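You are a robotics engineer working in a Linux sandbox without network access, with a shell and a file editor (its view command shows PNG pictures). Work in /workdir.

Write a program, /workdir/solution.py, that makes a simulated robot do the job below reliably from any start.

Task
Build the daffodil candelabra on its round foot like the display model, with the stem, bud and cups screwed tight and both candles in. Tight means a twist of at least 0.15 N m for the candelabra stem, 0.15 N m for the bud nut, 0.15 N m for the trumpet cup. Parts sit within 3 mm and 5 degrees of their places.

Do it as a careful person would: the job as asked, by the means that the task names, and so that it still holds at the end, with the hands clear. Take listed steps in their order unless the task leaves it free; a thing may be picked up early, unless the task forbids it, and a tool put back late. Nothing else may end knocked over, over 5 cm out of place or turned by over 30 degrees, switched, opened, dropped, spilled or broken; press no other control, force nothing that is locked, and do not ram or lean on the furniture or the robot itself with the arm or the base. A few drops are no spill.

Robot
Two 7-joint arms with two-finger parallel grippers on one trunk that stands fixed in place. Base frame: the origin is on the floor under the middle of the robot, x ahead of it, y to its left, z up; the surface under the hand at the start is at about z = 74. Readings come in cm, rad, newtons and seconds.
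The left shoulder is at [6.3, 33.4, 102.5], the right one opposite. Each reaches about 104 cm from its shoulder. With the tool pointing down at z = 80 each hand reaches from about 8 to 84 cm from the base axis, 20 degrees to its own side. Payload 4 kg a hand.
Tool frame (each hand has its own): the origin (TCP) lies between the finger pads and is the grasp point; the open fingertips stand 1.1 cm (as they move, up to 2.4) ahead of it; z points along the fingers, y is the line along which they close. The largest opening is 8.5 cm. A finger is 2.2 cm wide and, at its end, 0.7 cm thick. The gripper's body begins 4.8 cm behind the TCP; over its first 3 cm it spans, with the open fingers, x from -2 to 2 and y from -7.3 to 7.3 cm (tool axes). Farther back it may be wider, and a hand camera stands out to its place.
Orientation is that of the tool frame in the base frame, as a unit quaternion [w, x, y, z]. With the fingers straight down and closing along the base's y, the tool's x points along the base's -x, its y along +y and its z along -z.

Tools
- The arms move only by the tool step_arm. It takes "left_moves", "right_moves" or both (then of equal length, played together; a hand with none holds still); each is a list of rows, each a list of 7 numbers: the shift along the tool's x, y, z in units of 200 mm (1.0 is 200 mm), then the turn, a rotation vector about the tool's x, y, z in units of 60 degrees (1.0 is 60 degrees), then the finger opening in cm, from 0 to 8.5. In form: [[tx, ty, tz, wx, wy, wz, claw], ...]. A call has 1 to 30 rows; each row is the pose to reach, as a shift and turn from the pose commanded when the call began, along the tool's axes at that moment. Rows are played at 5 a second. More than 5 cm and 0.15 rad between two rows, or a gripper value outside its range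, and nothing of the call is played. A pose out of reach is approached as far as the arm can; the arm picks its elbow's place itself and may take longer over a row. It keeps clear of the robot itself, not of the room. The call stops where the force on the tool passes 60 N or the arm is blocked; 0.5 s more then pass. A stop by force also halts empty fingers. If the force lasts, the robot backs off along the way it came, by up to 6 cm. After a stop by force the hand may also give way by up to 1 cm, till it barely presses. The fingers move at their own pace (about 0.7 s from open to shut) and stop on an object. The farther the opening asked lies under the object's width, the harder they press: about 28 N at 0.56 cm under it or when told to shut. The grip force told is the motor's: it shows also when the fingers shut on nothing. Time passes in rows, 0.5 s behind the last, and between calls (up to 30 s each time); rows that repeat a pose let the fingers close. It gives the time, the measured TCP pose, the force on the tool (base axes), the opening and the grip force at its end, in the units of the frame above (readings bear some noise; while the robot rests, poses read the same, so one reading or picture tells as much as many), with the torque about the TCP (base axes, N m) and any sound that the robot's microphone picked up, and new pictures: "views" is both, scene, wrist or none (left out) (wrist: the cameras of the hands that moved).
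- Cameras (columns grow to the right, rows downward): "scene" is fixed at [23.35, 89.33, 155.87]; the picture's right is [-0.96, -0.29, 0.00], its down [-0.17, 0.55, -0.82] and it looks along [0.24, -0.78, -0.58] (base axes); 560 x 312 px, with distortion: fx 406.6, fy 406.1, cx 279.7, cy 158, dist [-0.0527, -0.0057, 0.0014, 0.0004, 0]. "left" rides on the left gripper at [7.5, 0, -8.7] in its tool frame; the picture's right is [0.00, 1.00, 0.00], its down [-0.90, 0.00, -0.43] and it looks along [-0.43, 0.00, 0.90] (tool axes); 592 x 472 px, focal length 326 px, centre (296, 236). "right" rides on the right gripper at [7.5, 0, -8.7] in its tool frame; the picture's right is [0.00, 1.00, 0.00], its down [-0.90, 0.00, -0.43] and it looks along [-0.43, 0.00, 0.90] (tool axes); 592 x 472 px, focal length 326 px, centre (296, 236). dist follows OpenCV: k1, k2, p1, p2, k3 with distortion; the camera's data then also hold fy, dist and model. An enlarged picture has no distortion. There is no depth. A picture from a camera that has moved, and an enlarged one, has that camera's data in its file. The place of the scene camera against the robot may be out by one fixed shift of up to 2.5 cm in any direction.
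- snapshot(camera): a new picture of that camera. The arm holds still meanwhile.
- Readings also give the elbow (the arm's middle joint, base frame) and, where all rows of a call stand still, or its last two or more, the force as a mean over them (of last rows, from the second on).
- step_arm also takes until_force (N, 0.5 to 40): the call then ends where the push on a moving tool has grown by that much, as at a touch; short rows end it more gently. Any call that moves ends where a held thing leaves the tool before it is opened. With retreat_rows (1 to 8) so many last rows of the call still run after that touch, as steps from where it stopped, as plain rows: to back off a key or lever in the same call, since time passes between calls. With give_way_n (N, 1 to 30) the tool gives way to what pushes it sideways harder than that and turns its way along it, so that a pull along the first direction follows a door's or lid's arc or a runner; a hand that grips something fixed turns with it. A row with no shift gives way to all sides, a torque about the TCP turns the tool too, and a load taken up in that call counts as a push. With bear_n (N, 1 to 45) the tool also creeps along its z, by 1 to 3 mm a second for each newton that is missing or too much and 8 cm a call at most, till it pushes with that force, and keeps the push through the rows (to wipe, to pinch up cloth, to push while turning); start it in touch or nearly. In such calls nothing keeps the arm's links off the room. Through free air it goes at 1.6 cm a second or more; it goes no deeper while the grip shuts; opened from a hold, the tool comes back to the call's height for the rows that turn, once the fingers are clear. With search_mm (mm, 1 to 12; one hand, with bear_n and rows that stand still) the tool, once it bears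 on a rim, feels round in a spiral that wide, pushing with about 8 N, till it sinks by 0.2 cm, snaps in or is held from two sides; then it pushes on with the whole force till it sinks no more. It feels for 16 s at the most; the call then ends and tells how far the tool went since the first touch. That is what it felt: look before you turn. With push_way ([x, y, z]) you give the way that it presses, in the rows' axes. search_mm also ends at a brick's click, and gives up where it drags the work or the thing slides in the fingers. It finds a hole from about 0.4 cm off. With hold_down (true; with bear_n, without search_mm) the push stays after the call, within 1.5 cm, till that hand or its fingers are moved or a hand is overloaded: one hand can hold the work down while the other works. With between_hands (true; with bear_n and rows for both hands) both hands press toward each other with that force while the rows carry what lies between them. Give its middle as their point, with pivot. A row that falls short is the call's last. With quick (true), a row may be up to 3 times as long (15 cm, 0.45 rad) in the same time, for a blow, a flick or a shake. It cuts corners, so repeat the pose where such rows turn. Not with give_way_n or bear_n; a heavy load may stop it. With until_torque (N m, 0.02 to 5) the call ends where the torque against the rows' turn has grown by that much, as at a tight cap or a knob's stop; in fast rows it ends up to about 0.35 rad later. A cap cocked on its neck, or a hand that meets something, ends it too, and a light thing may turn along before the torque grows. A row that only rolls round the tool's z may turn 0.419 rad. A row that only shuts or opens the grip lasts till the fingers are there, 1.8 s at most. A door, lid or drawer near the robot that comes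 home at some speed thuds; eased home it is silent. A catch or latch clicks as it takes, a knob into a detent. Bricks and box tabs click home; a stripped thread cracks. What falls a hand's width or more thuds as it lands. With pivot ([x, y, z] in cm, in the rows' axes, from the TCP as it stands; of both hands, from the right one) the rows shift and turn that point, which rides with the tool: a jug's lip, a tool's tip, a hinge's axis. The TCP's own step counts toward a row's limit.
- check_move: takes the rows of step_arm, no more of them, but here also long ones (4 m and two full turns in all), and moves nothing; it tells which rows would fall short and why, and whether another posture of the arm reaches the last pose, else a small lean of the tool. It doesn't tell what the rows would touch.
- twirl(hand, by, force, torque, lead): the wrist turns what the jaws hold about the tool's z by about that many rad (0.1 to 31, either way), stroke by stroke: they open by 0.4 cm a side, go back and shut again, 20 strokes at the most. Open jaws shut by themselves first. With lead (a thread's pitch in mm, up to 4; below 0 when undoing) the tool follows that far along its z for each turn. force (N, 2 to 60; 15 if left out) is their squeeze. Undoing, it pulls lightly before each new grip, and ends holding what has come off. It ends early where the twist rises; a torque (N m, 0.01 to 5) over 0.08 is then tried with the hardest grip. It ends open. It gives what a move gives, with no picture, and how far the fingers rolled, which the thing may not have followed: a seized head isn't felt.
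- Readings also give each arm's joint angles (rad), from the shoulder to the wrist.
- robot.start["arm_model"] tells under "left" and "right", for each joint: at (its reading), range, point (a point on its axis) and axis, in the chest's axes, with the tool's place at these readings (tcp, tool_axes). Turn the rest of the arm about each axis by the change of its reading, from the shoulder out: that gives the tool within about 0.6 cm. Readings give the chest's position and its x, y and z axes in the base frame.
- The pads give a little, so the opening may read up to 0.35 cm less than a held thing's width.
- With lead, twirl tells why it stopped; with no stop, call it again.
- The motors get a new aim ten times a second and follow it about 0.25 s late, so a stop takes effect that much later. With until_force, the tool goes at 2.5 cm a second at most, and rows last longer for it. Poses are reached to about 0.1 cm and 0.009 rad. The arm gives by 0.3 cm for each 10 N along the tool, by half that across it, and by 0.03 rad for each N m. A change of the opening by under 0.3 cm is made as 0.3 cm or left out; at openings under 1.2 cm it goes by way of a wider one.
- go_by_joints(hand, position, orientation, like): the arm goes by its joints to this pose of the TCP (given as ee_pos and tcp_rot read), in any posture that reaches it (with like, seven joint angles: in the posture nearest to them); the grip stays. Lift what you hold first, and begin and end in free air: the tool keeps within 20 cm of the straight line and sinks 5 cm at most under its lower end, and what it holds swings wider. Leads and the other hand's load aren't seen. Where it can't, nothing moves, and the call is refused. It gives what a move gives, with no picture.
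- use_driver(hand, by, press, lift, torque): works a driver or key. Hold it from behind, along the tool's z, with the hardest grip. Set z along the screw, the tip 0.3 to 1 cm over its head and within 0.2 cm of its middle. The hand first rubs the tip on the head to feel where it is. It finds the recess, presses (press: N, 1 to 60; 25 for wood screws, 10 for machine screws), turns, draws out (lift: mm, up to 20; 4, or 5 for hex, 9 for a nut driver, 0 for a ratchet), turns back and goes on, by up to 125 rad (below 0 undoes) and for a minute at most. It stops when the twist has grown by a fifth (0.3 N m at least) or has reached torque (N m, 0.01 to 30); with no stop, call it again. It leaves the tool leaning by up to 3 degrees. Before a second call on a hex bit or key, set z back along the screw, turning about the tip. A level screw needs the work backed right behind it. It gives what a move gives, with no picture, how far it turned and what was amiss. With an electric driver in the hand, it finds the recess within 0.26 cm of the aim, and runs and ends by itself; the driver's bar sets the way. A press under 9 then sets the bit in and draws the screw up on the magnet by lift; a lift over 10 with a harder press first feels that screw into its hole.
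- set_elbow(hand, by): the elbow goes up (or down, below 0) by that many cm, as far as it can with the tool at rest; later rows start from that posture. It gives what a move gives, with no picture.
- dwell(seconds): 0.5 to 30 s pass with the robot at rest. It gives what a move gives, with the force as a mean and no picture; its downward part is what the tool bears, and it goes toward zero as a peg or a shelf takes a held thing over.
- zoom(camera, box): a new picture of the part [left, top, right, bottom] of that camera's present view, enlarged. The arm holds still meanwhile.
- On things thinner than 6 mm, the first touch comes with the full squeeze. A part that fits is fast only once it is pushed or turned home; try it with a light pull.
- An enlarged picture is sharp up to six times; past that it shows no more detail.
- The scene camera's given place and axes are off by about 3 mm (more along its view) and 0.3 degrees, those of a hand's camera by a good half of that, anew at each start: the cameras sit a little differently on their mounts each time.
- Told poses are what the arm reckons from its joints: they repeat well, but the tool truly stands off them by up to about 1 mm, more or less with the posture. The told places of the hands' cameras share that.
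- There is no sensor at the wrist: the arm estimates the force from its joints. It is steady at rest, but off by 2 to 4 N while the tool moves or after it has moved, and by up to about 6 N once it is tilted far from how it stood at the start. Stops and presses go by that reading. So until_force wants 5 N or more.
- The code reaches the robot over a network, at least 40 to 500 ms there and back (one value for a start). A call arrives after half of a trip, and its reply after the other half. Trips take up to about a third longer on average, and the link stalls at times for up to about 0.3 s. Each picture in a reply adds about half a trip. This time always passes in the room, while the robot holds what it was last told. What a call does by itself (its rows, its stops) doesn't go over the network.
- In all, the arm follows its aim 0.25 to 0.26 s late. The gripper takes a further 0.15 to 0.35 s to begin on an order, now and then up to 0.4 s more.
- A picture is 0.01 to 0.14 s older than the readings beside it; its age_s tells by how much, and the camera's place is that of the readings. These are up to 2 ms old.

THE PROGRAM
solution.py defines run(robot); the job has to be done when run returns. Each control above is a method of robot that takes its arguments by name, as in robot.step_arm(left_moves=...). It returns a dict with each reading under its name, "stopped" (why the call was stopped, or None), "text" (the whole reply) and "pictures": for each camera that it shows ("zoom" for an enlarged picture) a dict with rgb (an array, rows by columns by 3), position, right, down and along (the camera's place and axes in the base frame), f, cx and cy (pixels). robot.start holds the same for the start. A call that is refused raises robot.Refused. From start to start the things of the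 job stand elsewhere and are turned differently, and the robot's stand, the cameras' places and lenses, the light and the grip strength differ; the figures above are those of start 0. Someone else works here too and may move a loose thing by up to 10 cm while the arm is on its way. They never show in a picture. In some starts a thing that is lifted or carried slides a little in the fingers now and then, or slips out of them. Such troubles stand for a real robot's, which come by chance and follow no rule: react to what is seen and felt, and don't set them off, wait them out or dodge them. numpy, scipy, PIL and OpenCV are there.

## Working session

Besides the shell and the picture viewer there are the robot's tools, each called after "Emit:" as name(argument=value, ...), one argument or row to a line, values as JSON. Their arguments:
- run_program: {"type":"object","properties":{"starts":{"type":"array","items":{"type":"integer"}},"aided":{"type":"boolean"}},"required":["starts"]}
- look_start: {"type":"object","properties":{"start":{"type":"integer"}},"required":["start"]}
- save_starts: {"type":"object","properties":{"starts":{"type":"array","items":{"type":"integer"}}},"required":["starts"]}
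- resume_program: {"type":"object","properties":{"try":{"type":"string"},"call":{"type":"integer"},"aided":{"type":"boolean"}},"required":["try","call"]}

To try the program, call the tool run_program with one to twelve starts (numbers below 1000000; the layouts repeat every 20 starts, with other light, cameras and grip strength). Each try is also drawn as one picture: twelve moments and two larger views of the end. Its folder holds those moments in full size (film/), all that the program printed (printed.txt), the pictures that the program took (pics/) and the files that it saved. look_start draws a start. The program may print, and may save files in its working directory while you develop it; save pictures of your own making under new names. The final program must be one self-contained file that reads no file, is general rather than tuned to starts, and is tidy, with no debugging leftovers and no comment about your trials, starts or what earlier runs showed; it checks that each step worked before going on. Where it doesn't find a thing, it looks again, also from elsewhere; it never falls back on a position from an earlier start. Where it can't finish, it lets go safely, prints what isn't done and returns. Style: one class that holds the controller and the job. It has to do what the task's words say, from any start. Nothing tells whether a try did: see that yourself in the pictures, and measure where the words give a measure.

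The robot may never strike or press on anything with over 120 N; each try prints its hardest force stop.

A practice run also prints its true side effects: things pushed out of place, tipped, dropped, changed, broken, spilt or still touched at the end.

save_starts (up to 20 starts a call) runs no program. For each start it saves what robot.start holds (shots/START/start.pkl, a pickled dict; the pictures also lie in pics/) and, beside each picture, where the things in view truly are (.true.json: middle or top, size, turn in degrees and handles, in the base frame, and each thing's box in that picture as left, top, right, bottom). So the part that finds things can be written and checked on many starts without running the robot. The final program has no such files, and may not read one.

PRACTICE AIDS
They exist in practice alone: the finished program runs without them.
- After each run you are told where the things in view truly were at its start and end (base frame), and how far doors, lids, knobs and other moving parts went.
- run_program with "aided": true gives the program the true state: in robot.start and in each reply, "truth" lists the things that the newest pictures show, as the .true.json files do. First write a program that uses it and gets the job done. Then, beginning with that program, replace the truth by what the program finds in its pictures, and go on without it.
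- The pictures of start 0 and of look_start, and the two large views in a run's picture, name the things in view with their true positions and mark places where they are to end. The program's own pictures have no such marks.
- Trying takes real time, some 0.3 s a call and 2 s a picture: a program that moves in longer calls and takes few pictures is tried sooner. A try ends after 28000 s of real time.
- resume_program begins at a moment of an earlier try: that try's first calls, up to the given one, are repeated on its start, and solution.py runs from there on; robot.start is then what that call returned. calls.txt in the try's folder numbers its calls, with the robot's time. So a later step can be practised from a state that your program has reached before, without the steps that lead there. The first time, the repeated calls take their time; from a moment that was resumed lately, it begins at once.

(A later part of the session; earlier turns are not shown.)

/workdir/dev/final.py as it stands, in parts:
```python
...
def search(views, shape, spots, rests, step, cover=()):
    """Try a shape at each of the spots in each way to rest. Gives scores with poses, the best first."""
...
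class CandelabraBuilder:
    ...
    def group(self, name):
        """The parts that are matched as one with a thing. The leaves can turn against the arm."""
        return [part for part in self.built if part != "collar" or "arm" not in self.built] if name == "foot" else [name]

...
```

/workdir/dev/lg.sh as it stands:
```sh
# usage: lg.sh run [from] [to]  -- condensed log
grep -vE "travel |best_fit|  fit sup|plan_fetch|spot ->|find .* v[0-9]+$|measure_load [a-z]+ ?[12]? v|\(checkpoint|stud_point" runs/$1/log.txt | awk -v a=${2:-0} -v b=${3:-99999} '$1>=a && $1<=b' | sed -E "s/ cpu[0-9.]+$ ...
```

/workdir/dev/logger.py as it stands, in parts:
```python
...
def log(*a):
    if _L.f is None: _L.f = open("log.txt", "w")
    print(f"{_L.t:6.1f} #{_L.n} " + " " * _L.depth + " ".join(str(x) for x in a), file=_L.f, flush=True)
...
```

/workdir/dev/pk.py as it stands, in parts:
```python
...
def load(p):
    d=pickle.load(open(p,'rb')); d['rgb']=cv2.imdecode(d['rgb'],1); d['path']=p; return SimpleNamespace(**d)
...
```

```bash
cd /workdir && export OMP_NUM_THREADS=1; cat dev/tight.py; python dev/tight.py runs/014_* 2>&1 | cut -c1-260; W=200 bash dev/lg.sh 014_start9 | grep -E "screw|stroke|follow_leaves|hold_foot" | sed -n 1,75p
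```

```text
"""past-seat angles and drift from an aided run"""
import sys,glob,pickle,re,numpy as np
N={'foot':'candelabra foot','collar':'leaf collar','stem':'candelabra stem','arm':'candelabra arm','bud':'bud nut','cup':'trumpet cup'}
def get(tr,k,near=None):
    c=[t for t in tr if t['name']==N[k] and (near is None or np.linalg.norm(np.array(t['centre'][:2])-near[:2])<3.5)]
    return c[0] if c else None
for r in sys.argv[1:]:
    fs=sorted(glob.glob(r+'/v*.pkl')); V=[(f.split('/')[-1],pickle.load(open(f,'rb'))) for f in fs]; V=[(f,d) for f,d in V if d['truth']]
    out=[]
    for name,base in(('stem','foot'),('bud','stem'),('cup 1','arm'),('cup 2','arm')):
        k=name.split()[0]; idx=[i for i,(f,d) in enumerate(V) if f.endswith('screw_'+name.replace(' ','')+'.pkl')]
        if not idx: continue
        def rel(i,step):
            while 0<=i<len(V):
                d=V[i][1]; a=get(d['truth'],k,d['poses'][name][:3,3]); b=get(d['truth'],base); f=get(d['truth'],'foot'); m=get(d['truth'],'arm'); c=get(d['truth'],'collar')
                if a and b and f and c and m or (a and b and f and k=='stem'): return a['yaw']-b['yaw'],np.array(f['centre'][:2]),f['yaw'],(m['yaw']-c['yaw']) if k!='stem' else 0
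                i+=step
        a=rel(idx[0]-1,-1); b=rel(idx[-1]+1,1); e=rel(len(V)-1,-1)
        if not b: continue
        w=lambda x:(x+180)%360-180
        out.append(f"{name}: past {-w(b[0]-a[0]):3.0f}/{-w(e[0]-a[0]):3.0f} foot {np.linalg.norm(b[1]-a[1]):.1f},{w(b[2]-a[2]):3.0f} arm {w(b[3]-a[3]):3.0f}")
    print(r[-7:].rjust(8),' | '.join(out))
 _start0 stem: past   7/  8 foot 0.4, -2 arm   0 | bud: past  17/ 17 foot 0.1,  0 arm  -1 | cup 1: past  23/ 23 foot 0.3,  0 arm   0 | cup 2: past  17/ 17 foot 0.2, -1 arm  -1
 _start1 stem: past  14/ 15 foot 0.3, -1 arm   0 | bud: past  15/ 14 foot 0.1, -1 arm   0 | cup 1: past  22/ 22 foot 0.3,  0 arm  -2 | cup 2: past  21/ 21 foot 0.3,  0 arm   0
 start10 stem: past  13/ 13 foot 0.2,  0 arm   0 | bud: past  16/ 16 foot 0.2, -1 arm  -3 | cup 1: past  18/ 18 foot 0.2,  0 arm   0
 start11 stem: past  15/ 14 foot 0.2, -1 arm   0 | bud: past  18/ 18 foot 0.2, -1 arm  -2 | cup 1: past  20/ 21 foot 0.1,  0 arm   1 | cup 2: past  14/ 14 foot 0.2,  0 arm   1
 start14 stem: past  12/ 15 foot 0.2, -1 arm   0 | bud: past  19/ 18 foot 0.3,  0 arm  -2 | cup 1: past  16/ 16 foot 0.3,  0 arm  -1 | cup 2: past  22/ 22 foot 0.1,  0 arm  -2
 start17 stem: past  17/ 19 foot 0.3,  0 arm   0 | bud: past  16/ 16 foot 0.3, -2 arm  -4
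 _start2 stem: past   8/ 15 foot 0.0,  0 arm   0 | bud: past  17/ 17 foot 0.1,  0 arm  -6 | cup 1: past  20/ 19 foot 0.0,  0 arm  -1 | cup 2: past  20/ 20 foot 0.2,  0 arm  -1
 _start3 stem: past  12/ 14 foot 0.2,  0 arm   0 | bud: past  18/ 17 foot 0.4,  0 arm  -1 | cup 1: past  20/ 20 foot 0.2,  0 arm  -1 | cup 2: past  16/ 17 foot 0.2,  0 arm  -1
 _start4 stem: past  15/ 14 foot 0.2, -1 arm   0 | bud: past  18/ 17 foot 0.3, -1 arm  -2 | cup 1: past  19/ 18 foot 0.2,  0 arm   2 | cup 2: past  18/ 17 foot 0.1, -1 arm   0
 _start5 stem: past  14/ 14 foot 0.7, -6 arm   0 | bud: past  17/ 17 foot 0.3,  1 arm   0 | cup 1: past  16/ 16 foot 0.1,  0 arm   1 | cup 2: past  24/ 24 foot 0.1,  0 arm  -1
 _start6 stem: past  12/ 12 foot 0.2, -1 arm   0 | bud: past  20/ 19 foot 0.2, -1 arm  -4 | cup 1: past  15/ 15 foot 0.1, -1 arm   1 | cup 2: past  19/ 19 foot 0.1, -1 arm  -1
 _start9 stem: past   9/ 11 foot 2.5,-13 arm   0 | bud: past  16/ 15 foot 0.6, -2 arm -16 | cup 1: past  18/ 17 foot 0.1,  0 arm   1 | cup 2: past  18/ 18 foot 0.1, -1 arm  -2
 244.4 #142 screw stem v38
 258.3 #147 hold_foot left [35.67 2.18 76.95] y60 l56 | right [33.36 -1.81 87.38] y-81 l0 sweep 70
 268.5 #151 hold_foot -> [ 0.02 -0. 0.08]
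 280.5 #161 stroke -> 70 twist -0.04 gentle False
 286.4 #165 stroke -> 70 twist 0.01 gentle False
 293.1 #170 stroke -> 70 twist 0.21 gentle False
 299.3 #174 stroke -> 71 twist -0.02 gentle False
 305.0 #178 stroke -> 70 twist -0.06 gentle False
 311.9 #182 stroke -> 71 twist -0.03 gentle False
 317.8 #186 stroke -> 70 twist -0.09 gentle False
 324.2 #190 stroke -> 71 twist -0.06 gentle False
 329.8 #194 stroke -> 70 twist 0.02 gentle False
 335.9 #198 stroke -> 70 twist -0.06 gentle False
 341.8 #202 stroke -> 71 twist 0.01 gentle False
 348.0 #206 stroke -> 70 twist -0.07 gentle False
 354.1 #210 stroke -> 70 twist -0.07 gentle False
 360.8 #214 stroke -> 70 twist -0.01 gentle False
 365.6 #218 stroke -> 37 twist 0.06 gentle False
 371.8 #223 stroke -> 15 twist -0.02 gentle True
 383.3 #229 stroke -> 52 twist -0.03 gentle True
 395.7 #235 stroke -> 55 twist 0.04 gentle True
 408.2 #240 stroke -> 69 twist 0.18 gentle True
 422.3 #245 stroke -> 70 twist -0.13 gentle True
 426.1 #247 stroke RAISED RuntimeError('it is not between the fingers')
 426.1 #247 screw RAISED RuntimeError('it is not between the fingers')
 453.8 #267 screw stem v44
 460.6 #270 hold_foot left [36.77 -0.39 76.92] y50 l62 | right [33.67 -4.09 87.07] y-84 l0 sweep 90
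 472.0 #274 hold_foot -> [ 0.13 0.03 -0.08]
 484.0 #285 stroke -> 6 twist 0.11 gentle True
 495.9 #290 stroke -> 90 twist 0.01 gentle True
 501.9 #295 stroke -> 5 twist 0.14 gentle True
 515.6 #302 screw -> True turned 1385
 600.3 #368 follow_leaves -> collar y-45 t0.0 arm y-42 t0.0 true arm1] y-42.0 t0 collar5] y-45.0 t0
 622.2 #388 follow_leaves -> collar y-45 t0.0 arm y-42 t0.0 true arm1] y-42.0 t0 collar5] y-45.0 t0
 622.2 #388 screw bud v70
 632.2 #391 hold_foot left [36.67 -0.54 76.86] y50 l62 | right [33.57 -4.23 91.92] y-54 l0 sweep 150
 642.8 #395 hold_foot -> [ 0.06 -0.05 0. ]
 659.1 #405 stroke -> 151 twist 0.10 gentle False
 668.2 #410 stroke -> 150 twist -0.03 gentle False
 676.6 #414 stroke -> 150 twist 0.03 gentle False
 684.8 #418 stroke -> 150 twist 0.10 gentle False
 692.5 #422 stroke -> 150 twist -0.02 gentle False
 700.9 #426 stroke -> 151 twist 0.14 gentle False
 709.5 #430 stroke -> 150 twist 0.13 gentle False
 717.9 #434 stroke -> 150 twist 0.13 gentle False
 726.5 #438 stroke -> 150 twist -0.06 gentle False
 734.6 #442 stroke -> 150 twist -0.02 gentle False
 743.1 #446 stroke -> 150 twist 0.01 gentle False
 751.5 #450 stroke -> 150 twist 0.16 gentle False
 759.9 #454 stroke -> 150 twist -0.08 gentle False
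 768.7 #458 stroke -> 148 twist -0.12 gentle False
 780.9 #463 stroke -> 86 twist 0.06 gentle True
 787.9 #469 stroke -> 6 twist 0.17 gentle True
 795.9 #475 stroke -> 11 twist 0.18 gentle True
 806.0 #481 stroke -> 27 twist 0.27 gentle True
 813.1 #487 stroke -> 7 twist 0.14 gentle True
 822.4 #493 stroke -> 21 twist 0.26 gentle True
 830.1 #499 stroke -> 11 twist 0.29 gentle True
 844.9 #506 screw -> True turned 2272
 850.2 #515 follow_leaves -> collar y-62 t0.0 arm y-60 t0.0 true arm1] y-60.0 t0 collar5] y-47.0 t0
 875.4 #535 follow_leaves -> collar y-62 t0.0 arm y-59 t0.0 true arm1] y-60.0 t0 collar5] y-47.0 t0
 897.6 #554 follow_leaves -> collar y-62 t0.0 arm y-59 t0.0 true arm1] y-60.0 t0 collar5] y-47.0 t0
 923.7 #574 follow_leaves -> collar y-62 t0.0 arm y-60 t0.0 true arm1] y-60.0 t0 collar5] y-47.0 t0
 946.0 #593 follow_leaves -> collar y-62 t0.0 arm y-60 t0.0 true arm1] y-60.0 t0 collar5] y-47.0 t0
 946.0 #593 screw cup 1 v102
 957.8 #596 hold_foot left [35.63 -0.53 76.86] y60 l62 | right [ 37.26 -11.62 93.3 ] y-65 l0 sweep 150
 969.0 #600 hold_foot -> [ 0.1 0.06 -0.03]
 985.0 #610 stroke -> 151 twist -0.03 gentle False
 992.8 #614 stroke -> 150 twist -0.13 gentle False
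1001.6 #619 stroke -> 150 twist -0.15 gentle False
1010.9 #623 stroke -> 151 twist -0.04 gentle False
1019.8 #627 stroke -> 150 twist -0.01 gentle False
1028.4 #631 stroke -> 150 twist 0.01 gentle False
1035.8 #635 stroke -> 121 twist -0.05 gentle False
1048.7 #640 stroke -> 97 twist 0.11 gentle True
```

```bash
cd /workdir && export OMP_NUM_THREADS=1; python - <<'E'
import pickle,numpy as np
np.set_printoptions(precision=1,suppress=True)
for n in range(20):
    p,_,m=pickle.load(open(f'dev/stock{n}.pkl','rb'))
    print(n,'riser',p['riser'][:2,3],round(np.degrees(np.arctan2(p['riser'][1,0],p['riser'][0,0]))),'foot',p['foot'][:2,3],[k for k in p if 'board' in k],m)
E
W=190 bash dev/lg.sh 014_start3 | grep -n -A28 "install collar" | head -70
```

```text
0 riser [78.8 -9.8] 68 foot [37.6 -6. ] ['petal board', 'stem board'] set()
1 riser [71.7 -0.2] 70 foot [48.   5.8] ['petal board', 'stem board'] set()
2 riser [79.3 20.7] 87 foot [51.4 13.5] ['petal board', 'stem board'] set()
3 riser [70.7 -5.4] 70 foot [45.   2.3] ['petal board', 'stem board'] set()
4 riser [70.2 -1. ] 102 foot [51.9  2.2] ['petal board', 'stem board'] set()
5 riser [75.1 19.9] 73 foot [39.3 12.2] ['stem board', 'petal board'] set()
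6 riser [73.  -6.8] 87 foot [29.7 -6.7] ['stem board', 'petal board'] set()
7 riser [72.8 -4.5] 91 foot [44.9 -1.7] ['petal board', 'stem board'] set()
8 riser [ 69.6 -15.9] 89 foot [58.9 14.4] ['petal board', 'stem board'] set()
9 riser [69.8 10.6] 113 foot [33.3 -1.8] ['stem board', 'petal board'] set()
10 riser [82.9  1.7] 97 foot [49.8  0.8] ['stem board', 'petal board'] set()
11 riser [83.  -1.1] 89 foot [34.7  6.7] ['stem board', 'petal board'] set()
12 riser [83.7 -6.3] 99 foot [51.8  4.8] ['petal board', 'stem board'] set()
13 riser [71.9 -3.1] 75 foot [33.9 -0.5] ['petal board', 'stem board'] set()
14 riser [77.4 -0.3] 86 foot [55.7  3.9] ['stem board', 'petal board'] set()
15 riser [71.7  6. ] 86 foot [37.1 -3.4] ['stem board', 'petal board'] set()
16 riser [76.  -8.4] 94 foot [59.  -3.9] ['petal board', 'stem board'] set()
17 riser [75.4  3.2] 72 foot [49.5 -7.4] ['stem board', 'petal board'] set()
18 riser [81.2 26.9] 92 foot [43.5 15.1] ['stem board', 'petal board'] set()
19 riser [87.4  8.7] 90 foot [47.5 14.5] ['stem board', 'petal board'] set()
11: 50.7 #27 persist =========== install collar
12- 50.7 #27 height_on_seat -> None [31.99 11.84 73.92] y-75 t2.1 ERR[-0.04 0. -0.08] true [32.1, 11.8, 76.1] y-74.0 t0
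13- 76.3 #33 match -> collar None 
14- 120.1 #45 match -> collar [31.43 19.18 73.99] y-78 t0.2 ERR[ 0.04 -0.01 -0.01] true [31.4, 19.2, 76.1] y-77.0 t0
15- 120.1 #45 pick collar v18
16- 134.0 #51 step right {'until_force': 10} [31.54 19.19 77.72] y-48 l0 F [-0.4, 0.0, 2.3] tz 0.15 w 4.0 stopped in row 5 (right hand): the force on the tool changed by as much as was asked; t
17- 135.3 #52 step right {'until_force': 10} [31.58 19.22 77.75] y-48 l0 F [-0.2, 0.0, 1.4] tz 0.09 w 4.0 stopped in row 1 (right hand): the force on the tool changed by as much as was asked; t
18- 136.1 #53 pick RAISED RuntimeError('the fingers missed it')
19- 136.1 #53 draw_back 
20- 138.7 #55 height_on_seat -> None [31.43 19.18 73.99] y-78 t0.2 ERR[ 0.04 -0.01 -0.01] true [31.4, 19.2, 76.1] y-77.0 t0
21- 148.0 #62 match -> collar [31.44 19.15 74.1 ] y-77 t0.1 ERR[ 0.05 -0.05 0.1 ] true [31.4, 19.2, 76.1] y-77.0 t0
22- 148.0 #62 pick collar v21
23- 154.9 #66 step right {'until_force': 10} [31.56 19.2 77.75] y133 l0 F [-0.4, -0.8, 2.6] tz 0.01 w 4.0 stopped in row 5 (right hand): the force on the tool changed by as much as was asked; t
24- 156.3 #67 step right {'until_force': 10} [31.74 19.39 77.67] y133 l1 F [-1.2, -0.9, 2.6] tz 0.05 w 4.04 stopped in row 2 (right hand): the force on the tool changed by as much as was asked;
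25- 157.6 #68 step right {'until_force': 10} [31.82 19.47 77.66] y133 l1 F [-0.8, -0.1, 2.6] tz 0.04 w 4.04 stopped in row 2 (right hand): the force on the tool changed by as much as was asked;
26- 158.3 #69 pick RAISED RuntimeError('the fingers missed it')
27- 158.3 #69 draw_back 
28- 161.0 #71 height_on_seat -> None [31.44 19.15 74.1 ] y-77 t0.1 ERR[ 0.05 -0.05 0.1 ] true [31.4, 19.2, 76.1] y-77.0 t0
29- 174.1 #80 match -> collar [31.44 19.27 73.97] y-77 t0.3 ERR[ 0.05 0.08 -0.03] true [31.4, 19.2, 76.1] y-77.0 t0
30- 174.1 #80 pick collar v24
31- 182.8 #84 step left {'until_force': 10} [31.38 19.29 76.73] y145 l12 F [0.7, -1.6, 0.2] tz 0.21 w 4.04 
32- 185.6 #86 pick -> w 3.24 grip 39.0
33- 185.6 #86 insert collar v25
34- 191.7 #92 match -> foot [45.01 2.27 73.95] y2 t0.1 ERR[ 0.01 -0.03 0. ] true [45.0, 2.3, 76.3] y-6.0 t0
35- 194.1 #95 measure_load -> [45.06 2.28 81.87] y-165 t0.4 inhand [0.46 0. 1.9 ] ERR[-0.85 -0.23 -0.43] true [45.9, 2.5, 84.4] y-157.0 t32
36- 197.2 #97 measure_load -> [45.01 2.27 78.91] y-165 t0.2 inhand [0.46 0. 1.9 ] ERR[-0.89 -0.22 -0.39] true [45.9, 2.5, 81.4] y-158.0 t32
37- 204.2 #100 step left {'until_force': 6} [45.17 2.11 80.26] y57 l12 F [1.7, -2.7, 0.6] tz 0.21 w 3.24 stopped in row 17 (left hand): the force on the tool changed by as much as was asked; th
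38- 205.8 #101 step left {'until_force': 6} [45.14 2.14 80.25] y57 l12 F [-0.3, -2.4, 0.4] tz 0.16 w 3.24 stopped in row 5 (left hand): the force on the tool changed by as much as was asked; th
39- 205.8 #101 release [45.13 2.1 77.44] y-165 t0.5 off [ 0.12 -0.17 1.13]
```

```bash
cd /workdir && export OMP_NUM_THREADS=1; python - <<'E'
import glob,pickle,numpy as np
w=lambda x,p:(x+p/2)%p-p/2
for r in sorted(glob.glob('runs/014_*')):
    fs=sorted(glob.glob(r+'/v*.pkl'))
    for f in fs[::-1]:
        d=pickle.load(open(f,'rb')); t=d['truth']
        if t and sum(x['name']=='petal ring' and x['centre'][2]>85 for x in t)==2 and any(x['name']=='candelabra arm' for x in t) and any(x['name']=='leaf collar' for x in t): break
    else: continue
    g=lambda n:[x['yaw'] for x in t if x['name']==n]
    a=g('candelabra arm')[0]
    print(r,f[-22:],'collar-arm',w(g('leaf collar')[0]-a,180),'petals-arm',[w(y-a,60) for y in g('petal ring')],'cups',[w(y-a,30) for y in g('trumpet cup')])
E
ls runs/014_start0 | grep -v pkl; ls; cat shots/0/pics/000_scene.true.json 2>/dev/null | head -c 2500
```

```text
runs/014_start0 rt0/v169_find_foot.pkl collar-arm 0.0 petals-arm [0.0, 0.0] cups [-7.0, 7.0]
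runs/014_start1 rt1/v183_find_foot.pkl collar-arm 0.0 petals-arm [0.0, 0.0] cups [-2.0, -1.0]
runs/014_start10 t10/v135_find_foot.pkl collar-arm 1.0 petals-arm [0.0, 0.0] cups [7.0, 2.0]
runs/014_start11 t11/v163_find_foot.pkl collar-arm -2.0 petals-arm [-1.0, 0.0] cups [5.0, -12.0]
runs/014_start14 t14/v177_find_foot.pkl collar-arm 3.0 petals-arm [0.0, 0.0] cups [-13.0, 4.0]
runs/014_start2 rt2/v175_find_foot.pkl collar-arm 6.0 petals-arm [1.0, 0.0] cups [1.0, 0.0]
runs/014_start3 rt3/v192_find_foot.pkl collar-arm 0.0 petals-arm [-1.0, 0.0] cups [-11.0, 3.0]
runs/014_start4 rt4/v167_find_foot.pkl collar-arm -1.0 petals-arm [0.0, 0.0] cups [12.0, 12.0]
runs/014_start5 rt5/v186_find_foot.pkl collar-arm -1.0 petals-arm [-1.0, 0.0] cups [-4.0, -14.0]
runs/014_start6 rt6/v167_find_foot.pkl collar-arm 0.0 petals-arm [0.0, 0.0] cups [-9.0, 6.0]
runs/014_start9 rt9/v173_find_foot.pkl collar-arm 14.0 petals-arm [-1.0, 2.0] cups [-6.0, -10.0]
calls.txt
film
film.png
log.txt
pics
printed.txt
solution.py
build.sh
build_aided.sh
dev
pics
runs
shots
solution.py
src
start0
view
{"time_s": 0.0, "things": [{"name": "candelabra foot", "centre": [37.6, -6.1, 76.3], "size": [11.1, 11.1, 4.7], "yaw": 48.0, "tilt": 0, "foot_top_z": [74.0, 78.7], "box": [308, 184, 345, 209]}, {"name": "leaf collar", "centre": [39.2, 6.5, 76.3], "size": [11.3, 3.0, 4.2], "yaw": -20.0, "tilt": 13, "foot_top_z": [73.0, 79.7], "box": [297, 202, 330, 227]}, {"name": "candelabra arm", "centre": [51.5, 18.5, 78.6], "size": [18.2, 2.5, 5.1], "yaw": -75.0, "tilt": 0, "foot_top_z": [76.0, 81.1], "box": [247, 204, 261, 260]}, {"name": "petal ring", "centre": [34.6, -25.0, 77.0], "size": [6.2, 5.5, 0.8], "yaw": -97.0, "tilt": 0, "foot_top_z": [76.6, 77.4], "box": [338, 150, 356, 161]}, {"name": "lilac candle", "centre":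 [60.3, -17.4, 79.8], "size": [2.1, 2.1, 10.0], "yaw": -71.0, "tilt": 0, "foot_top_z": [74.8, 84.8], "box": [263, 135, 270, 159]}, {"name": "petal ring", "centre": [33.5, -34.5, 77.0], "size": [6.2, 5.5, 0.8], "yaw": -97.0, "tilt": 0, "foot_top_z": [76.6, 77.4], "box": [346, 137, 363, 146]}, {"name": "lilac candle", "centre": [62.5, -23.6, 79.8], "size": [2.1, 2.1, 10.0], "yaw": -71.0, "tilt": 0, "foot_top_z": [74.8, 84.8], "box": [263, 125, 270, 138]}, {"name": "candelabra stem", "centre": [40.3, 23.2, 80.8], "size": [2.5, 2.5, 10.8], "yaw": -75.0, "tilt": 0, "foot_top_z": [75.4, 86.2], "box": [286, 233, 296, 268]}, {"name": "bud nut", "centre": [42.0, -47.0, 75.3], "size": [2.6, 2.6, 4.2], "yaw": -10.0, "tilt": 84, "foot_top_z": [73.3, 77.3], "box": [335, 121, 340, 128]}, {"name": "trumpet cup", "centre": [53.6, 0.1, 75.9], "size": [3.4, 3.2, 3.8], "yaw": -36.0, "tilt": 0, "foot_top_z": [74.0, 77.8], "box": [263, 186, 275, 202]}, {"name": "trumpet cup", "centre": [61.0, -37.0, 75.9], "size": [3.4, 3.2, 3.8], "yaw": -158.0, "tilt": 0, "foot_top_z": [74.0, 77.8], "box": [276, 122, 286, 135]}, {"name": "parts board", "centre": [38.3, -32.5, 75.5], "size": [23.0, 17.0, 3.0], "yaw": -97.0, "tilt": 0, "foot_top_z": [74.0, 77.0], "box": [306, 127, 372, 173]}, {"name": "parts board", "centre": [47.1, 17.3, 76.4], "size": [23.0, 17.0, 4.9], "yaw": -75.0, "tilt": 0, "foot_top_z": [74.0, 78.9], "box": [234, 211, 305, 282]}, {"name": "candle block", "centre": [61.4, -20.5, 75.3], "size": [12.0, 5.5, 2.6], "yaw": -71.0, "tilt": 0, "foot_top_z": [74.0, 76.6], "box": [259, 141, 275, 168]}, {"name": "finished display model", "centre": [78.7, -9.9, 92.1], "size": [22.2, 11.1, 26.2], "yaw": -112.0, "tilt": 0, "foot_top_z": [79.0, 105.2], "box": [171, 69, 230, 163]}]}
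```

```bash
cd /workdir && W=190 bash dev/lg.sh 014_start3 185 330 | head -40; grep -E "  fit sup" runs/014_start3/log.txt | head -30 | cut -c1-120
```

```text
 185.6 #86 pick -> w 3.24 grip 39.0
 185.6 #86 insert collar v25
 191.7 #92 match -> foot [45.01 2.27 73.95] y2 t0.1 ERR[ 0.01 -0.03 0. ] true [45.0, 2.3, 76.3] y-6.0 t0
 194.1 #95 measure_load -> [45.06 2.28 81.87] y-165 t0.4 inhand [0.46 0. 1.9 ] ERR[-0.85 -0.23 -0.43] true [45.9, 2.5, 84.4] y-157.0 t32
 197.2 #97 measure_load -> [45.01 2.27 78.91] y-165 t0.2 inhand [0.46 0. 1.9 ] ERR[-0.89 -0.22 -0.39] true [45.9, 2.5, 81.4] y-158.0 t32
 204.2 #100 step left {'until_force': 6} [45.17 2.11 80.26] y57 l12 F [1.7, -2.7, 0.6] tz 0.21 w 3.24 stopped in row 17 (left hand): the force on the tool changed by as much as was asked; th
 205.8 #101 step left {'until_force': 6} [45.14 2.14 80.25] y57 l12 F [-0.3, -2.4, 0.4] tz 0.16 w 3.24 stopped in row 5 (left hand): the force on the tool changed by as much as was asked; th
 205.8 #101 release [45.13 2.1 77.44] y-165 t0.5 off [ 0.12 -0.17 1.13]
 213.1 #110 match -> foot [44.92 2.36 73.99] y1 t0.1 ERR[ 0.02 -0.03 0.04] true [44.9, 2.4, 76.3] y-6.0 t0
 213.1 #110 height_on_seat -> None [44.9 2.27 76.55] y-163 t3.5 ERR[-1.03 -0.01 -1.46] true [45.9, 2.4, 80.1] y-155.0 t31
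 222.2 #116 match -> collar [44.85 2.43 78.18] y-156 t30.4 ERR[ 0.02 0. -0.11] true [45.9, 2.4, 80.1] y-155.0 t31
 256.2 #122 match -> collar [44.87 2.43 78.18] y-156 t30.3 ERR[ 0.03 0. -0.11] true [45.9, 2.4, 80.1] y-155.0 t31
 256.2 #122 pick collar v35
 262.9 #126 step left {'until_force': 10} [46.07 2.38 80.35] y-159 l31 F [1.5, 0.1, 0.6] tz 0.02 w 4.84 
 266.6 #128 pick -> w 3.0 grip 38.5
 266.6 #128 insert collar v36
 271.9 #134 match -> foot [44.89 2.46 73.92] y1 t0.0 ERR[-0.01 0.06 -0.03] true [44.9, 2.4, 76.3] y-6.0 t0
 274.7 #137 measure_load -> [44.74 2.56 81.72] y-166 t0.2 inhand [-0.01 0. 1.8 ] ERR[-0.05 0.07 -0.08] true [44.8, 2.5, 83.9] y-165.0 t0
 276.5 #139 measure_load -> [44.91 2.45 78.98] y-165 t0.3 inhand [-0.03 0. 1.82] ERR[-0.09 0.06 -0.12] true [45.0, 2.4, 81.2] y-165.0 t0
 284.3 #142 step left {'until_force': 6} [44.9 2.47 78.98] y-165 l0 F [-0.1, -1.0, 3.9] tz 0.24 w 3.0 
 284.3 #142 release [44.87 2.45 76.32] y-166 t0.3 off [-0.02 -0.01 0.01]
 291.4 #151 match -> foot [44.92 2.45 73.98] y1 t0.0 ERR[0.02 0.04 0.03] true [44.9, 2.4, 76.3] y-6.0 t0
 291.4 #151 height_on_seat -> -0.040061223921711075 [44.92 2.45 76.38] y-166 t0.0 ERR[ 0.02 0.05 -0.02] true [44.9, 2.4, 78.5] y-165.0 t0
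 291.4 #151 persist =========== install stem
 291.4 #151 height_on_seat -> None [37.17 32.57 75.33] y0 t0.1 ERR[ 0.06 0.06 -0.07] true [37.1, 32.5, 80.8] y-88.0 t0
 297.2 #157 match -> stem [37.12 32.59 75.39] y2 t0.2 ERR[ 0.04 0.08 -0.01] true [37.1, 32.5, 80.8] y-88.0 t0
 297.2 #157 pick stem v44
 302.9 #161 step left {'until_force': 10} [37.38 32.54 84.58] y175 l12 F [0.8, -0.3, 0.0] tz 0.08 w 4.08 
 305.7 #163 pick -> w 2.24 grip 39.0
 305.7 #163 insert stem v45
 312.6 #169 match -> foot [44.94 2.41 74.01] y0 t0.3 ERR[0.03 0.02 0.06] true [44.9, 2.4, 76.3] y-6.0 t0
 317.5 #172 measure_load -> [44.75 2.54 81.83] y-40 t0.2 inhand [-0.09 -0. 1.09] ERR[-0.05 0.02 -0.07] true [44.8, 2.5, 87.3] y-130.0 t0
 319.4 #174 measure_load -> [44.98 2.4 79.07] y-40 t0.3 inhand [-0.09 -0. 1.1 ] ERR[-0.01 0.02 -0.03] true [45.0, 2.4, 84.5] y-130.0 t0
 323.7 #177 step left {'until_force': 6} [45.2 2.19 87.39] y133 l12 F [0.1, -1.0, -0.5] tz 0.01 w 2.24 
 323.7 #177 release [44.95 2.45 78.13] y-40 t0.2 off [ 0.01 0.05 -0.06]
 194.1 #95    fit sup 0.17 moved [-0.02 -0.07  0.08]
 194.1 #95    fit sup 0.12 moved [-0.05 -0.08 -0.09]
 194.1 #95    fit sup 0.15 moved [-0.02 -0.02 -0.09]
 194.1 #95    fit sup 0.17 moved [0.06 0.12 0.02]
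 194.1 #95    fit sup 0.15 moved [0.06 0.03 0.11]
 194.1 #95    fit sup 0.16 moved [0.01 0.01 0.11]
 194.1 #95    fit sup 0.12 moved [-0.09 -0.11 -0.16]
 194.1 #95    fit sup 0.13 moved [-0.12 -0.2   0.07]
 194.1 #95    fit sup 0.15 moved [-0.08 -0.12 -0.02]
 194.1 #95    fit sup 0.15 moved [ 0.02  0.03 -0.07]
 194.1 #95    fit sup 0.12 moved [ 0.11  0.18 -0.01]
 194.1 #95    fit sup 0.12 moved [-0.07 -0.12 -0.03]
 194.1 #95    fit sup 0.14 moved [-0.02 -0.06  0.05]
 194.1 #95    fit sup 0.17 moved [-0.02 -0.07  0.08]
 194.1 #95    fit sup 0.17 moved [ 0.03  0.01 -0.06]
 194.1 #95    fit sup 0.12 moved [0.06 0.08 0.04]
 194.1 #95    fit sup 0.11 moved [0.13 0.19 0.05]
 194.1 #95    fit sup 0.12 moved [0.09 0.13 0.05]
 194.1 #95    fit sup 0.13 moved [0.11 0.18 0.12]
 194.1 #95    fit sup 0.11 moved [-0.08 -0.12  0.1 ]
 194.1 #95    fit sup 0.12 moved [-0.02 -0.04  0.06]
 194.1 #95    fit sup 0.11 moved [0.03 0.11 0.  ]
 194.1 #95    fit sup 0.12 moved [0.03 0.03 0.21]
 194.1 #95    fit sup 0.13 moved [-0.04 -0.08 -0.  ]
 194.1 #95    fit sup 0.15 moved [-0.09 -0.11 -0.06]
 194.1 #95    fit sup 0.09 moved [-0.03 -0.05  0.07]
 194.1 #95    fit sup 0.09 moved [-0.11 -0.18 -0.08]
 194.1 #95    fit sup 0.09 moved [-0.09 -0.18 -0.  ]
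 194.1 #95    fit sup 0.10 moved [-0.08 -0.14 -0.07]
 194.1 #95    fit sup 0.11 moved [0.02 0.02 0.07]
```

```bash
cd /workdir && grep -nE "check_move|unwind|go_by|RAISED" runs/014_start10/log.txt | head -12 | cut -c1-420; echo; grep -nE "check_move|unwind|go_by|RAISED" runs/014_start5/log.txt | head -12 | cut -c1-300; head -5 runs/014_start9/calls.txt | cut -c1-200; grep -n -E "^ *(505|506|507|515)\b" runs/014_start9/calls.txt | cut -c1-200; ls runs/014_start9/ck*; grep -E "RAISED" runs/014_*/log.txt | grep -v -E "(insert|screw|find) RAISED" | sed -E 's/.*start([0-9]+)\/log.txt: *[0-9.]+ #[0-9]+ */\1 /' | sort | uniq -c
```

```text
617: 998.1 #712    check_move left hand would fall short: row 6, 7, 8, 9 (row 6: joint 1 at its end (1 is at the shoulder); short by 1.5 cm and 0.0 rad; another posture of the arm reaches the last pose)
618: 998.1 #712    unwind left
619:1000.2 #714    check_move left hand would fall short: row 1, 2, 3 (row 1: joint 1 at its end (1 is at the shoulder); short by 0.7 cm and 0.052 rad; another posture of the arm reaches the last pose)
620:1000.2 #714    travel RAISED RuntimeError('the left arm has no way there')
621:1000.2 #714   find RAISED RuntimeError('the left arm has no way there')
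622:1000.2 #714  insert RAISED RuntimeError('the left arm has no way there')
630:1003.1 #720    check_move left hand would fall short: row 4, 5, 6, 7, 8 (row 4: joint 1 at its end (1 is at the shoulder); short by 2.8 cm and 0.0 rad; another posture of the arm reaches the last pose)
631:1003.1 #720    unwind left
632:1005.0 #722    check_move left hand would fall short: row 1, 2, 3, 4, 5, 6 (row 1: joint 1 at its end (1 is at the shoulder); short by 2.5 cm and 0.0 rad; another posture of the arm reaches the last pose)
633:1005.0 #722    travel RAISED RuntimeError('the left arm has no way there')
634:1005.0 #722   find RAISED RuntimeError('the left arm has no way there')
635:1005.0 #722  insert RAISED RuntimeError('the left arm has no way there')

320: 511.5 #296  pick RAISED RuntimeError('the fingers missed it')
491: 819.1 #498   check_move left hand would fall short: row 1 (row 1: joint 1 at its end (1 is at the shoulder); short by 2.8 cm and 0.035 rad; another posture of the arm reaches the last pose)
492: 819.1 #498   unwind left
499: 830.9 #506    check_move left hand would fall short: row 5, 6, 7 (row 5: joint 1 at its end (1 is at the shoulder); short by 0.9 cm and 0.0 rad; another posture of the arm reaches the last pose)
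500: 830.9 #506    unwind left
501: 832.8 #508    check_move left hand would fall short: row 1, 2, 3 (row 1: joint 1 at its end (1 is at the shoulder); short by 0.6 cm and 0.0 rad; another posture of the arm reaches the last pose)
502: 832.8 #508    travel RAISED RuntimeError('the left arm has no way there')
503: 832.8 #508   find RAISED RuntimeError('the left arm has no way there')
504: 832.8 #508  insert RAISED RuntimeError('the left arm has no way there')
511: 834.1 #510    check_move left hand would fall short: row 2, 3 (row 2: joint 1 at its end (1 is at the shoulder); short by 2.1 cm and 0.0 rad; another posture of the arm reaches the last pose)
512: 834.1 #510    unwind left
513: 835.2 #512    check_move left hand would fall short: row 1, 2 (row 1: joint 1 at its end (1 is at the shoulder); short by 1.0 cm and 0.017 rad; another posture of the arm reaches the last pose)
1 0.2 s check_move
2 3.3 s step_arm
3 3.5 s zoom
4 3.9 s zoom
5 4.4 s snapshot
505:505 843.4 s step_arm
506:506 844.9 s step_arm
507:507 845.1 s check_move
515:515 850.7 s snapshot
runs/014_start9/ck0071.pkl
runs/014_start9/ck0099.pkl
runs/014_start9/ck0106.pkl
runs/014_start9/ck0135.pkl
runs/014_start9/ck0251.pkl
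runs/014_start9/ck0302.pkl
runs/014_start9/ck0309.pkl
runs/014_start9/ck0339.pkl
runs/014_start9/ck0346.pkl
runs/014_start9/ck0379.pkl
runs/014_start9/ck0506.pkl
runs/014_start9/ck0515.pkl
runs/014_start9/ck0545.pkl
runs/014_start9/ck0554.pkl
runs/014_start9/ck0584.pkl
runs/014_start9/ck0652.pkl
runs/014_start9/ck0661.pkl
runs/014_start9/ck0693.pkl
runs/014_start9/ck0702.pkl
runs/014_start9/ck0734.pkl
runs/014_start9/ck0820.pkl
runs/014_start9/ck0829.pkl
runs/014_start9/ck0859.pkl
runs/014_start9/ck0868.pkl
runs/014_start9/ck0898.pkl
runs/014_start9/ck0907.pkl
runs/014_start9/ck0915.pkl
      1 1 hold_foot RAISED RuntimeError('the right arm was stopped')
      1 1 travel RAISED RuntimeError('the right arm was stopped')
      1 10 persist RAISED LookupError('cup 2: the left arm has no way there')
      1 10 set_down RAISED RuntimeError('the left arm has no way there')
     15 10 travel RAISED RuntimeError('the left arm has no way there')
      1 17 persist RAISED LookupError('petals 1: there is no way to grip it')
      1 17 set_down RAISED RuntimeError('it slipped out of the fingers')
      1 17 travel RAISED RuntimeError('it slipped out of the fingers')
      2 3 pick RAISED RuntimeError('the fingers missed it')
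      1 5 pick RAISED RuntimeError('the fingers missed it')
      2 5 travel RAISED RuntimeError('the left arm has no way there')
      1 9 stroke RAISED RuntimeError('it is not between the fingers')
```

```bash
cd /workdir && python - <<'E'
import glob,re
for r in sorted(glob.glob('runs/014_*')):
    L=open(r+'/log.txt').read().split('\n'); g=[re.search(r'grip ([0-9.]+)',l) for l in L if 'pick ->' in l]; print(r[9:],'grip',g[0].group(1))
    cur=None
    for l in L:
        m=re.search(r'screw (stem|bud|cup \d) v',l)
        if m: cur=[m.group(1)]
        m=re.search(r'stroke -> (-?\d+) twist (\S+) gentle True',l)
        if m: cur.append(f"{m.group(1)}:{m.group(2)}")
        if 'screw ->' in l or 'screw RAISED' in l: print('    ',' '.join(cur),'|',l.split('screw')[1][:26])
E
```

```text
start0 grip 28.2
     stem 6:-0.08 64:0.32 |  -> True turned 1093 cpu1.
     bud 71:0.15 4:0.21 8:0.27 |  -> True turned 2187 cpu1.
     cup 1 95:-0.06 13:0.28 |  RAISED RuntimeError('the 
     cup 1 4:0.26 5:0.26 7:0.17 6:0.24 6:0.45 |  -> True turned 1160 cpu1.
     cup 2 97:0.11 6:0.38 |  -> True turned 1126 cpu1.
start1 grip 33.7
     stem |  RAISED RuntimeError('the 
     stem 72:0.25 5:0.19 4:0.23 5:0.17 5:0.21 4:0.24 5:0.24 5:0.24 4:0.23 5:0.28 |  RAISED RuntimeError('the 
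     stem 5:0.14 4:0.18 4:0.23 5:0.25 5:0.27 |  RAISED RuntimeError('the 
     stem 5:0.27 |  -> True turned 1163 cpu1.
     bud 68:0.12 5:0.48 |  -> True turned 2177 cpu1.
     cup 1 92:0.24 4:0.25 4:0.35 |  -> True turned 1123 cpu1.
     cup 2 71:0.05 8:0.17 12:0.22 6:0.03 12:0.21 6:0.05 5:0.08 14:0.26 5:0.07 14:0.30 |  RAISED RuntimeError('the 
     cup 2 5:0.42 |  -> True turned 1182 cpu0.
start10 grip 34.0
     stem 71:0.07 5:0.05 6:0.19 9:0.07 5:0.16 6:0.26 12:0.17 6:0.18 8:0.03 5:0.21 9:0.04 5:0.21 7:0.23 5:0.26 7:0.30 |  -> True turned 1190 cpu1.
     bud 73:0.13 4:0.29 |  -> True turned 2180 cpu0.
     cup 1 69:0.05 9:0.46 |  -> True turned 1101 cpu0.
start11 grip 36.5
     stem 90:0.06 22:0.22 78:0.20 7:0.30 |  -> True turned 1190 cpu1.
     bud 56:0.07 16:0.15 4:0.27 |  -> True turned 2180 cpu1.
     cup 1 89:0.19 23:0.42 |  -> True turned 1135 cpu0.
     cup 2 98:0.02 13:0.34 |  -> True turned 1134 cpu1.
start14 grip 43.6
     stem 77:0.04 26:0.26 5:0.25 5:0.19 5:0.31 |  -> True turned 1110 cpu1.
     bud 66:0.03 9:0.22 5:0.36 |  -> True turned 2180 cpu1.
     cup 1 16:-0.02 72:0.25 6:0.04 15:0.39 |  -> True turned 1131 cpu0.
     cup 2 97:-0.03 10:0.08 12:0.19 16:0.21 5:0.06 7:-0.01 8:0.03 17:0.26 5:0.02 5:0.13 19:0.27 |  RAISED RuntimeError('the 
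     cup 2 4:0.36 |  -> True turned 1230 cpu0.
start17 grip 23.5
     stem 98:0.22 6:0.08 16:0.16 45:0.18 46:0.19 6:0.23 5:0.20 5:0.17 6:0.16 9:0.19 8:0.17 6:0.15 7:0.19 7:0.16 7:0.20 9:0.20 7:0.20 9:0.22 14:0.14 |  -> True turned 1318 cpu1.
     bud 69:0.14 6:0.16 5:0.21 5:0.24 5:0.18 4:0.16 5:0.28 |  RAISED RuntimeError('the 
     bud 5:0.21 5:0.18 4:0.20 5:0.13 5:0.20 4:0.18 4:0.15 5:0.24 5:0.22 4:0.22 5:0.15 5:0.29 |  -> True turned 2258 cpu0.
start2 grip 42.0
     stem 90:0.06 7:0.26 5:0.35 |  -> True turned 1096 cpu1.
     bud 80:0.32 |  -> True turned 2182 cpu1.
     cup 1 95:0.23 9:0.16 12:0.22 17:0.42 |  -> True turned 1155 cpu1.
     cup 2 97:0.07 6:0.27 |  RAISED RuntimeError('the 
     cup 2 9:0.28 |  RAISED RuntimeError('the 
     cup 2 13:0.30 |  -> True turned 1148 cpu0.
start3 grip 39.0
     stem 61:0.10 10:0.19 5:0.23 5:0.17 5:0.23 5:0.22 5:0.20 10:0.28 |  -> True turned 1128 cpu1.
     bud 77:0.27 |  -> True turned 2177 cpu1.
     cup 1 98:-0.01 5:0.44 |  -> True turned 1126 cpu1.
     cup 2 97:0.21 6:0.28 |  -> True turned 1126 cpu0.
start4 grip 36.5
     stem 14:-0.01 19:0.03 65:0.21 6:0.08 6:0.20 57:0.16 5:0.05 5:0.19 7:0.19 16:0.20 6:0.08 6:0.25 88:0.25 5:0.13 6:0.16 24:0.22 |  -> True turned 1330 cpu1.
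     bud 44:-0.02 19:0.16 6:0.25 5:-0.04 4:0.26 4:0.19 4:0.32 |  -> True turned 2190 cpu1.
     cup 1 24:0.01 18:0.18 9:0.04 13:0.27 |  -> True turned 1087 cpu1.
     cup 2 91:0.34 |  -> True turned 1094 cpu1.
start5 grip 29.8
     stem 90:0.26 12:0.24 17:0.12 9:0.13 46:0.28 |  -> True turned 1169 cpu1.
     bud 70:0.21 6:0.28 |  -> True turned 2178 cpu1.
     cup 1 15:0.04 77:0.31 |  -> True turned 1115 cpu0.
     cup 2 79:0.18 21:0.14 4:0.49 |  RAISED RuntimeError('the 
     cup 2 5:0.50 |  RAISED RuntimeError('the 
     cup 2 6:0.34 |  -> True turned 1138 cpu0.
start6 grip 34.4
     stem 16:0.00 47:0.04 39:0.19 5:0.16 14:0.23 5:0.24 5:0.19 5:0.18 5:0.18 5:0.30 |  -> True turned 1139 cpu1.
     bud 69:0.23 6:0.20 5:0.27 |  -> True turned 2182 cpu1.
     cup 1 80:0.29 |  -> True turned 1103 cpu1.
     cup 2 66:0.10 11:0.12 8:0.00 21:0.20 4:0.42 |  -> True turned 1134 cpu1.
start9 grip 21.5
     stem 15:-0.02 52:-0.03 55:0.04 69:0.18 70:-0.13 |  RAISED RuntimeError('it i
     stem 6:0.11 90:0.01 5:0.14 |  -> True turned 1385 cpu1.
     bud 86:0.06 6:0.17 11:0.18 27:0.27 7:0.14 21:0.26 11:0.29 |  -> True turned 2272 cpu1.
     cup 1 97:0.11 39:0.36 |  -> True turned 1160 cpu1.
     cup 2 66:0.17 55:0.15 27:0.22 9:0.12 32:0.27 |  -> True turned 1213 cpu1.
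```

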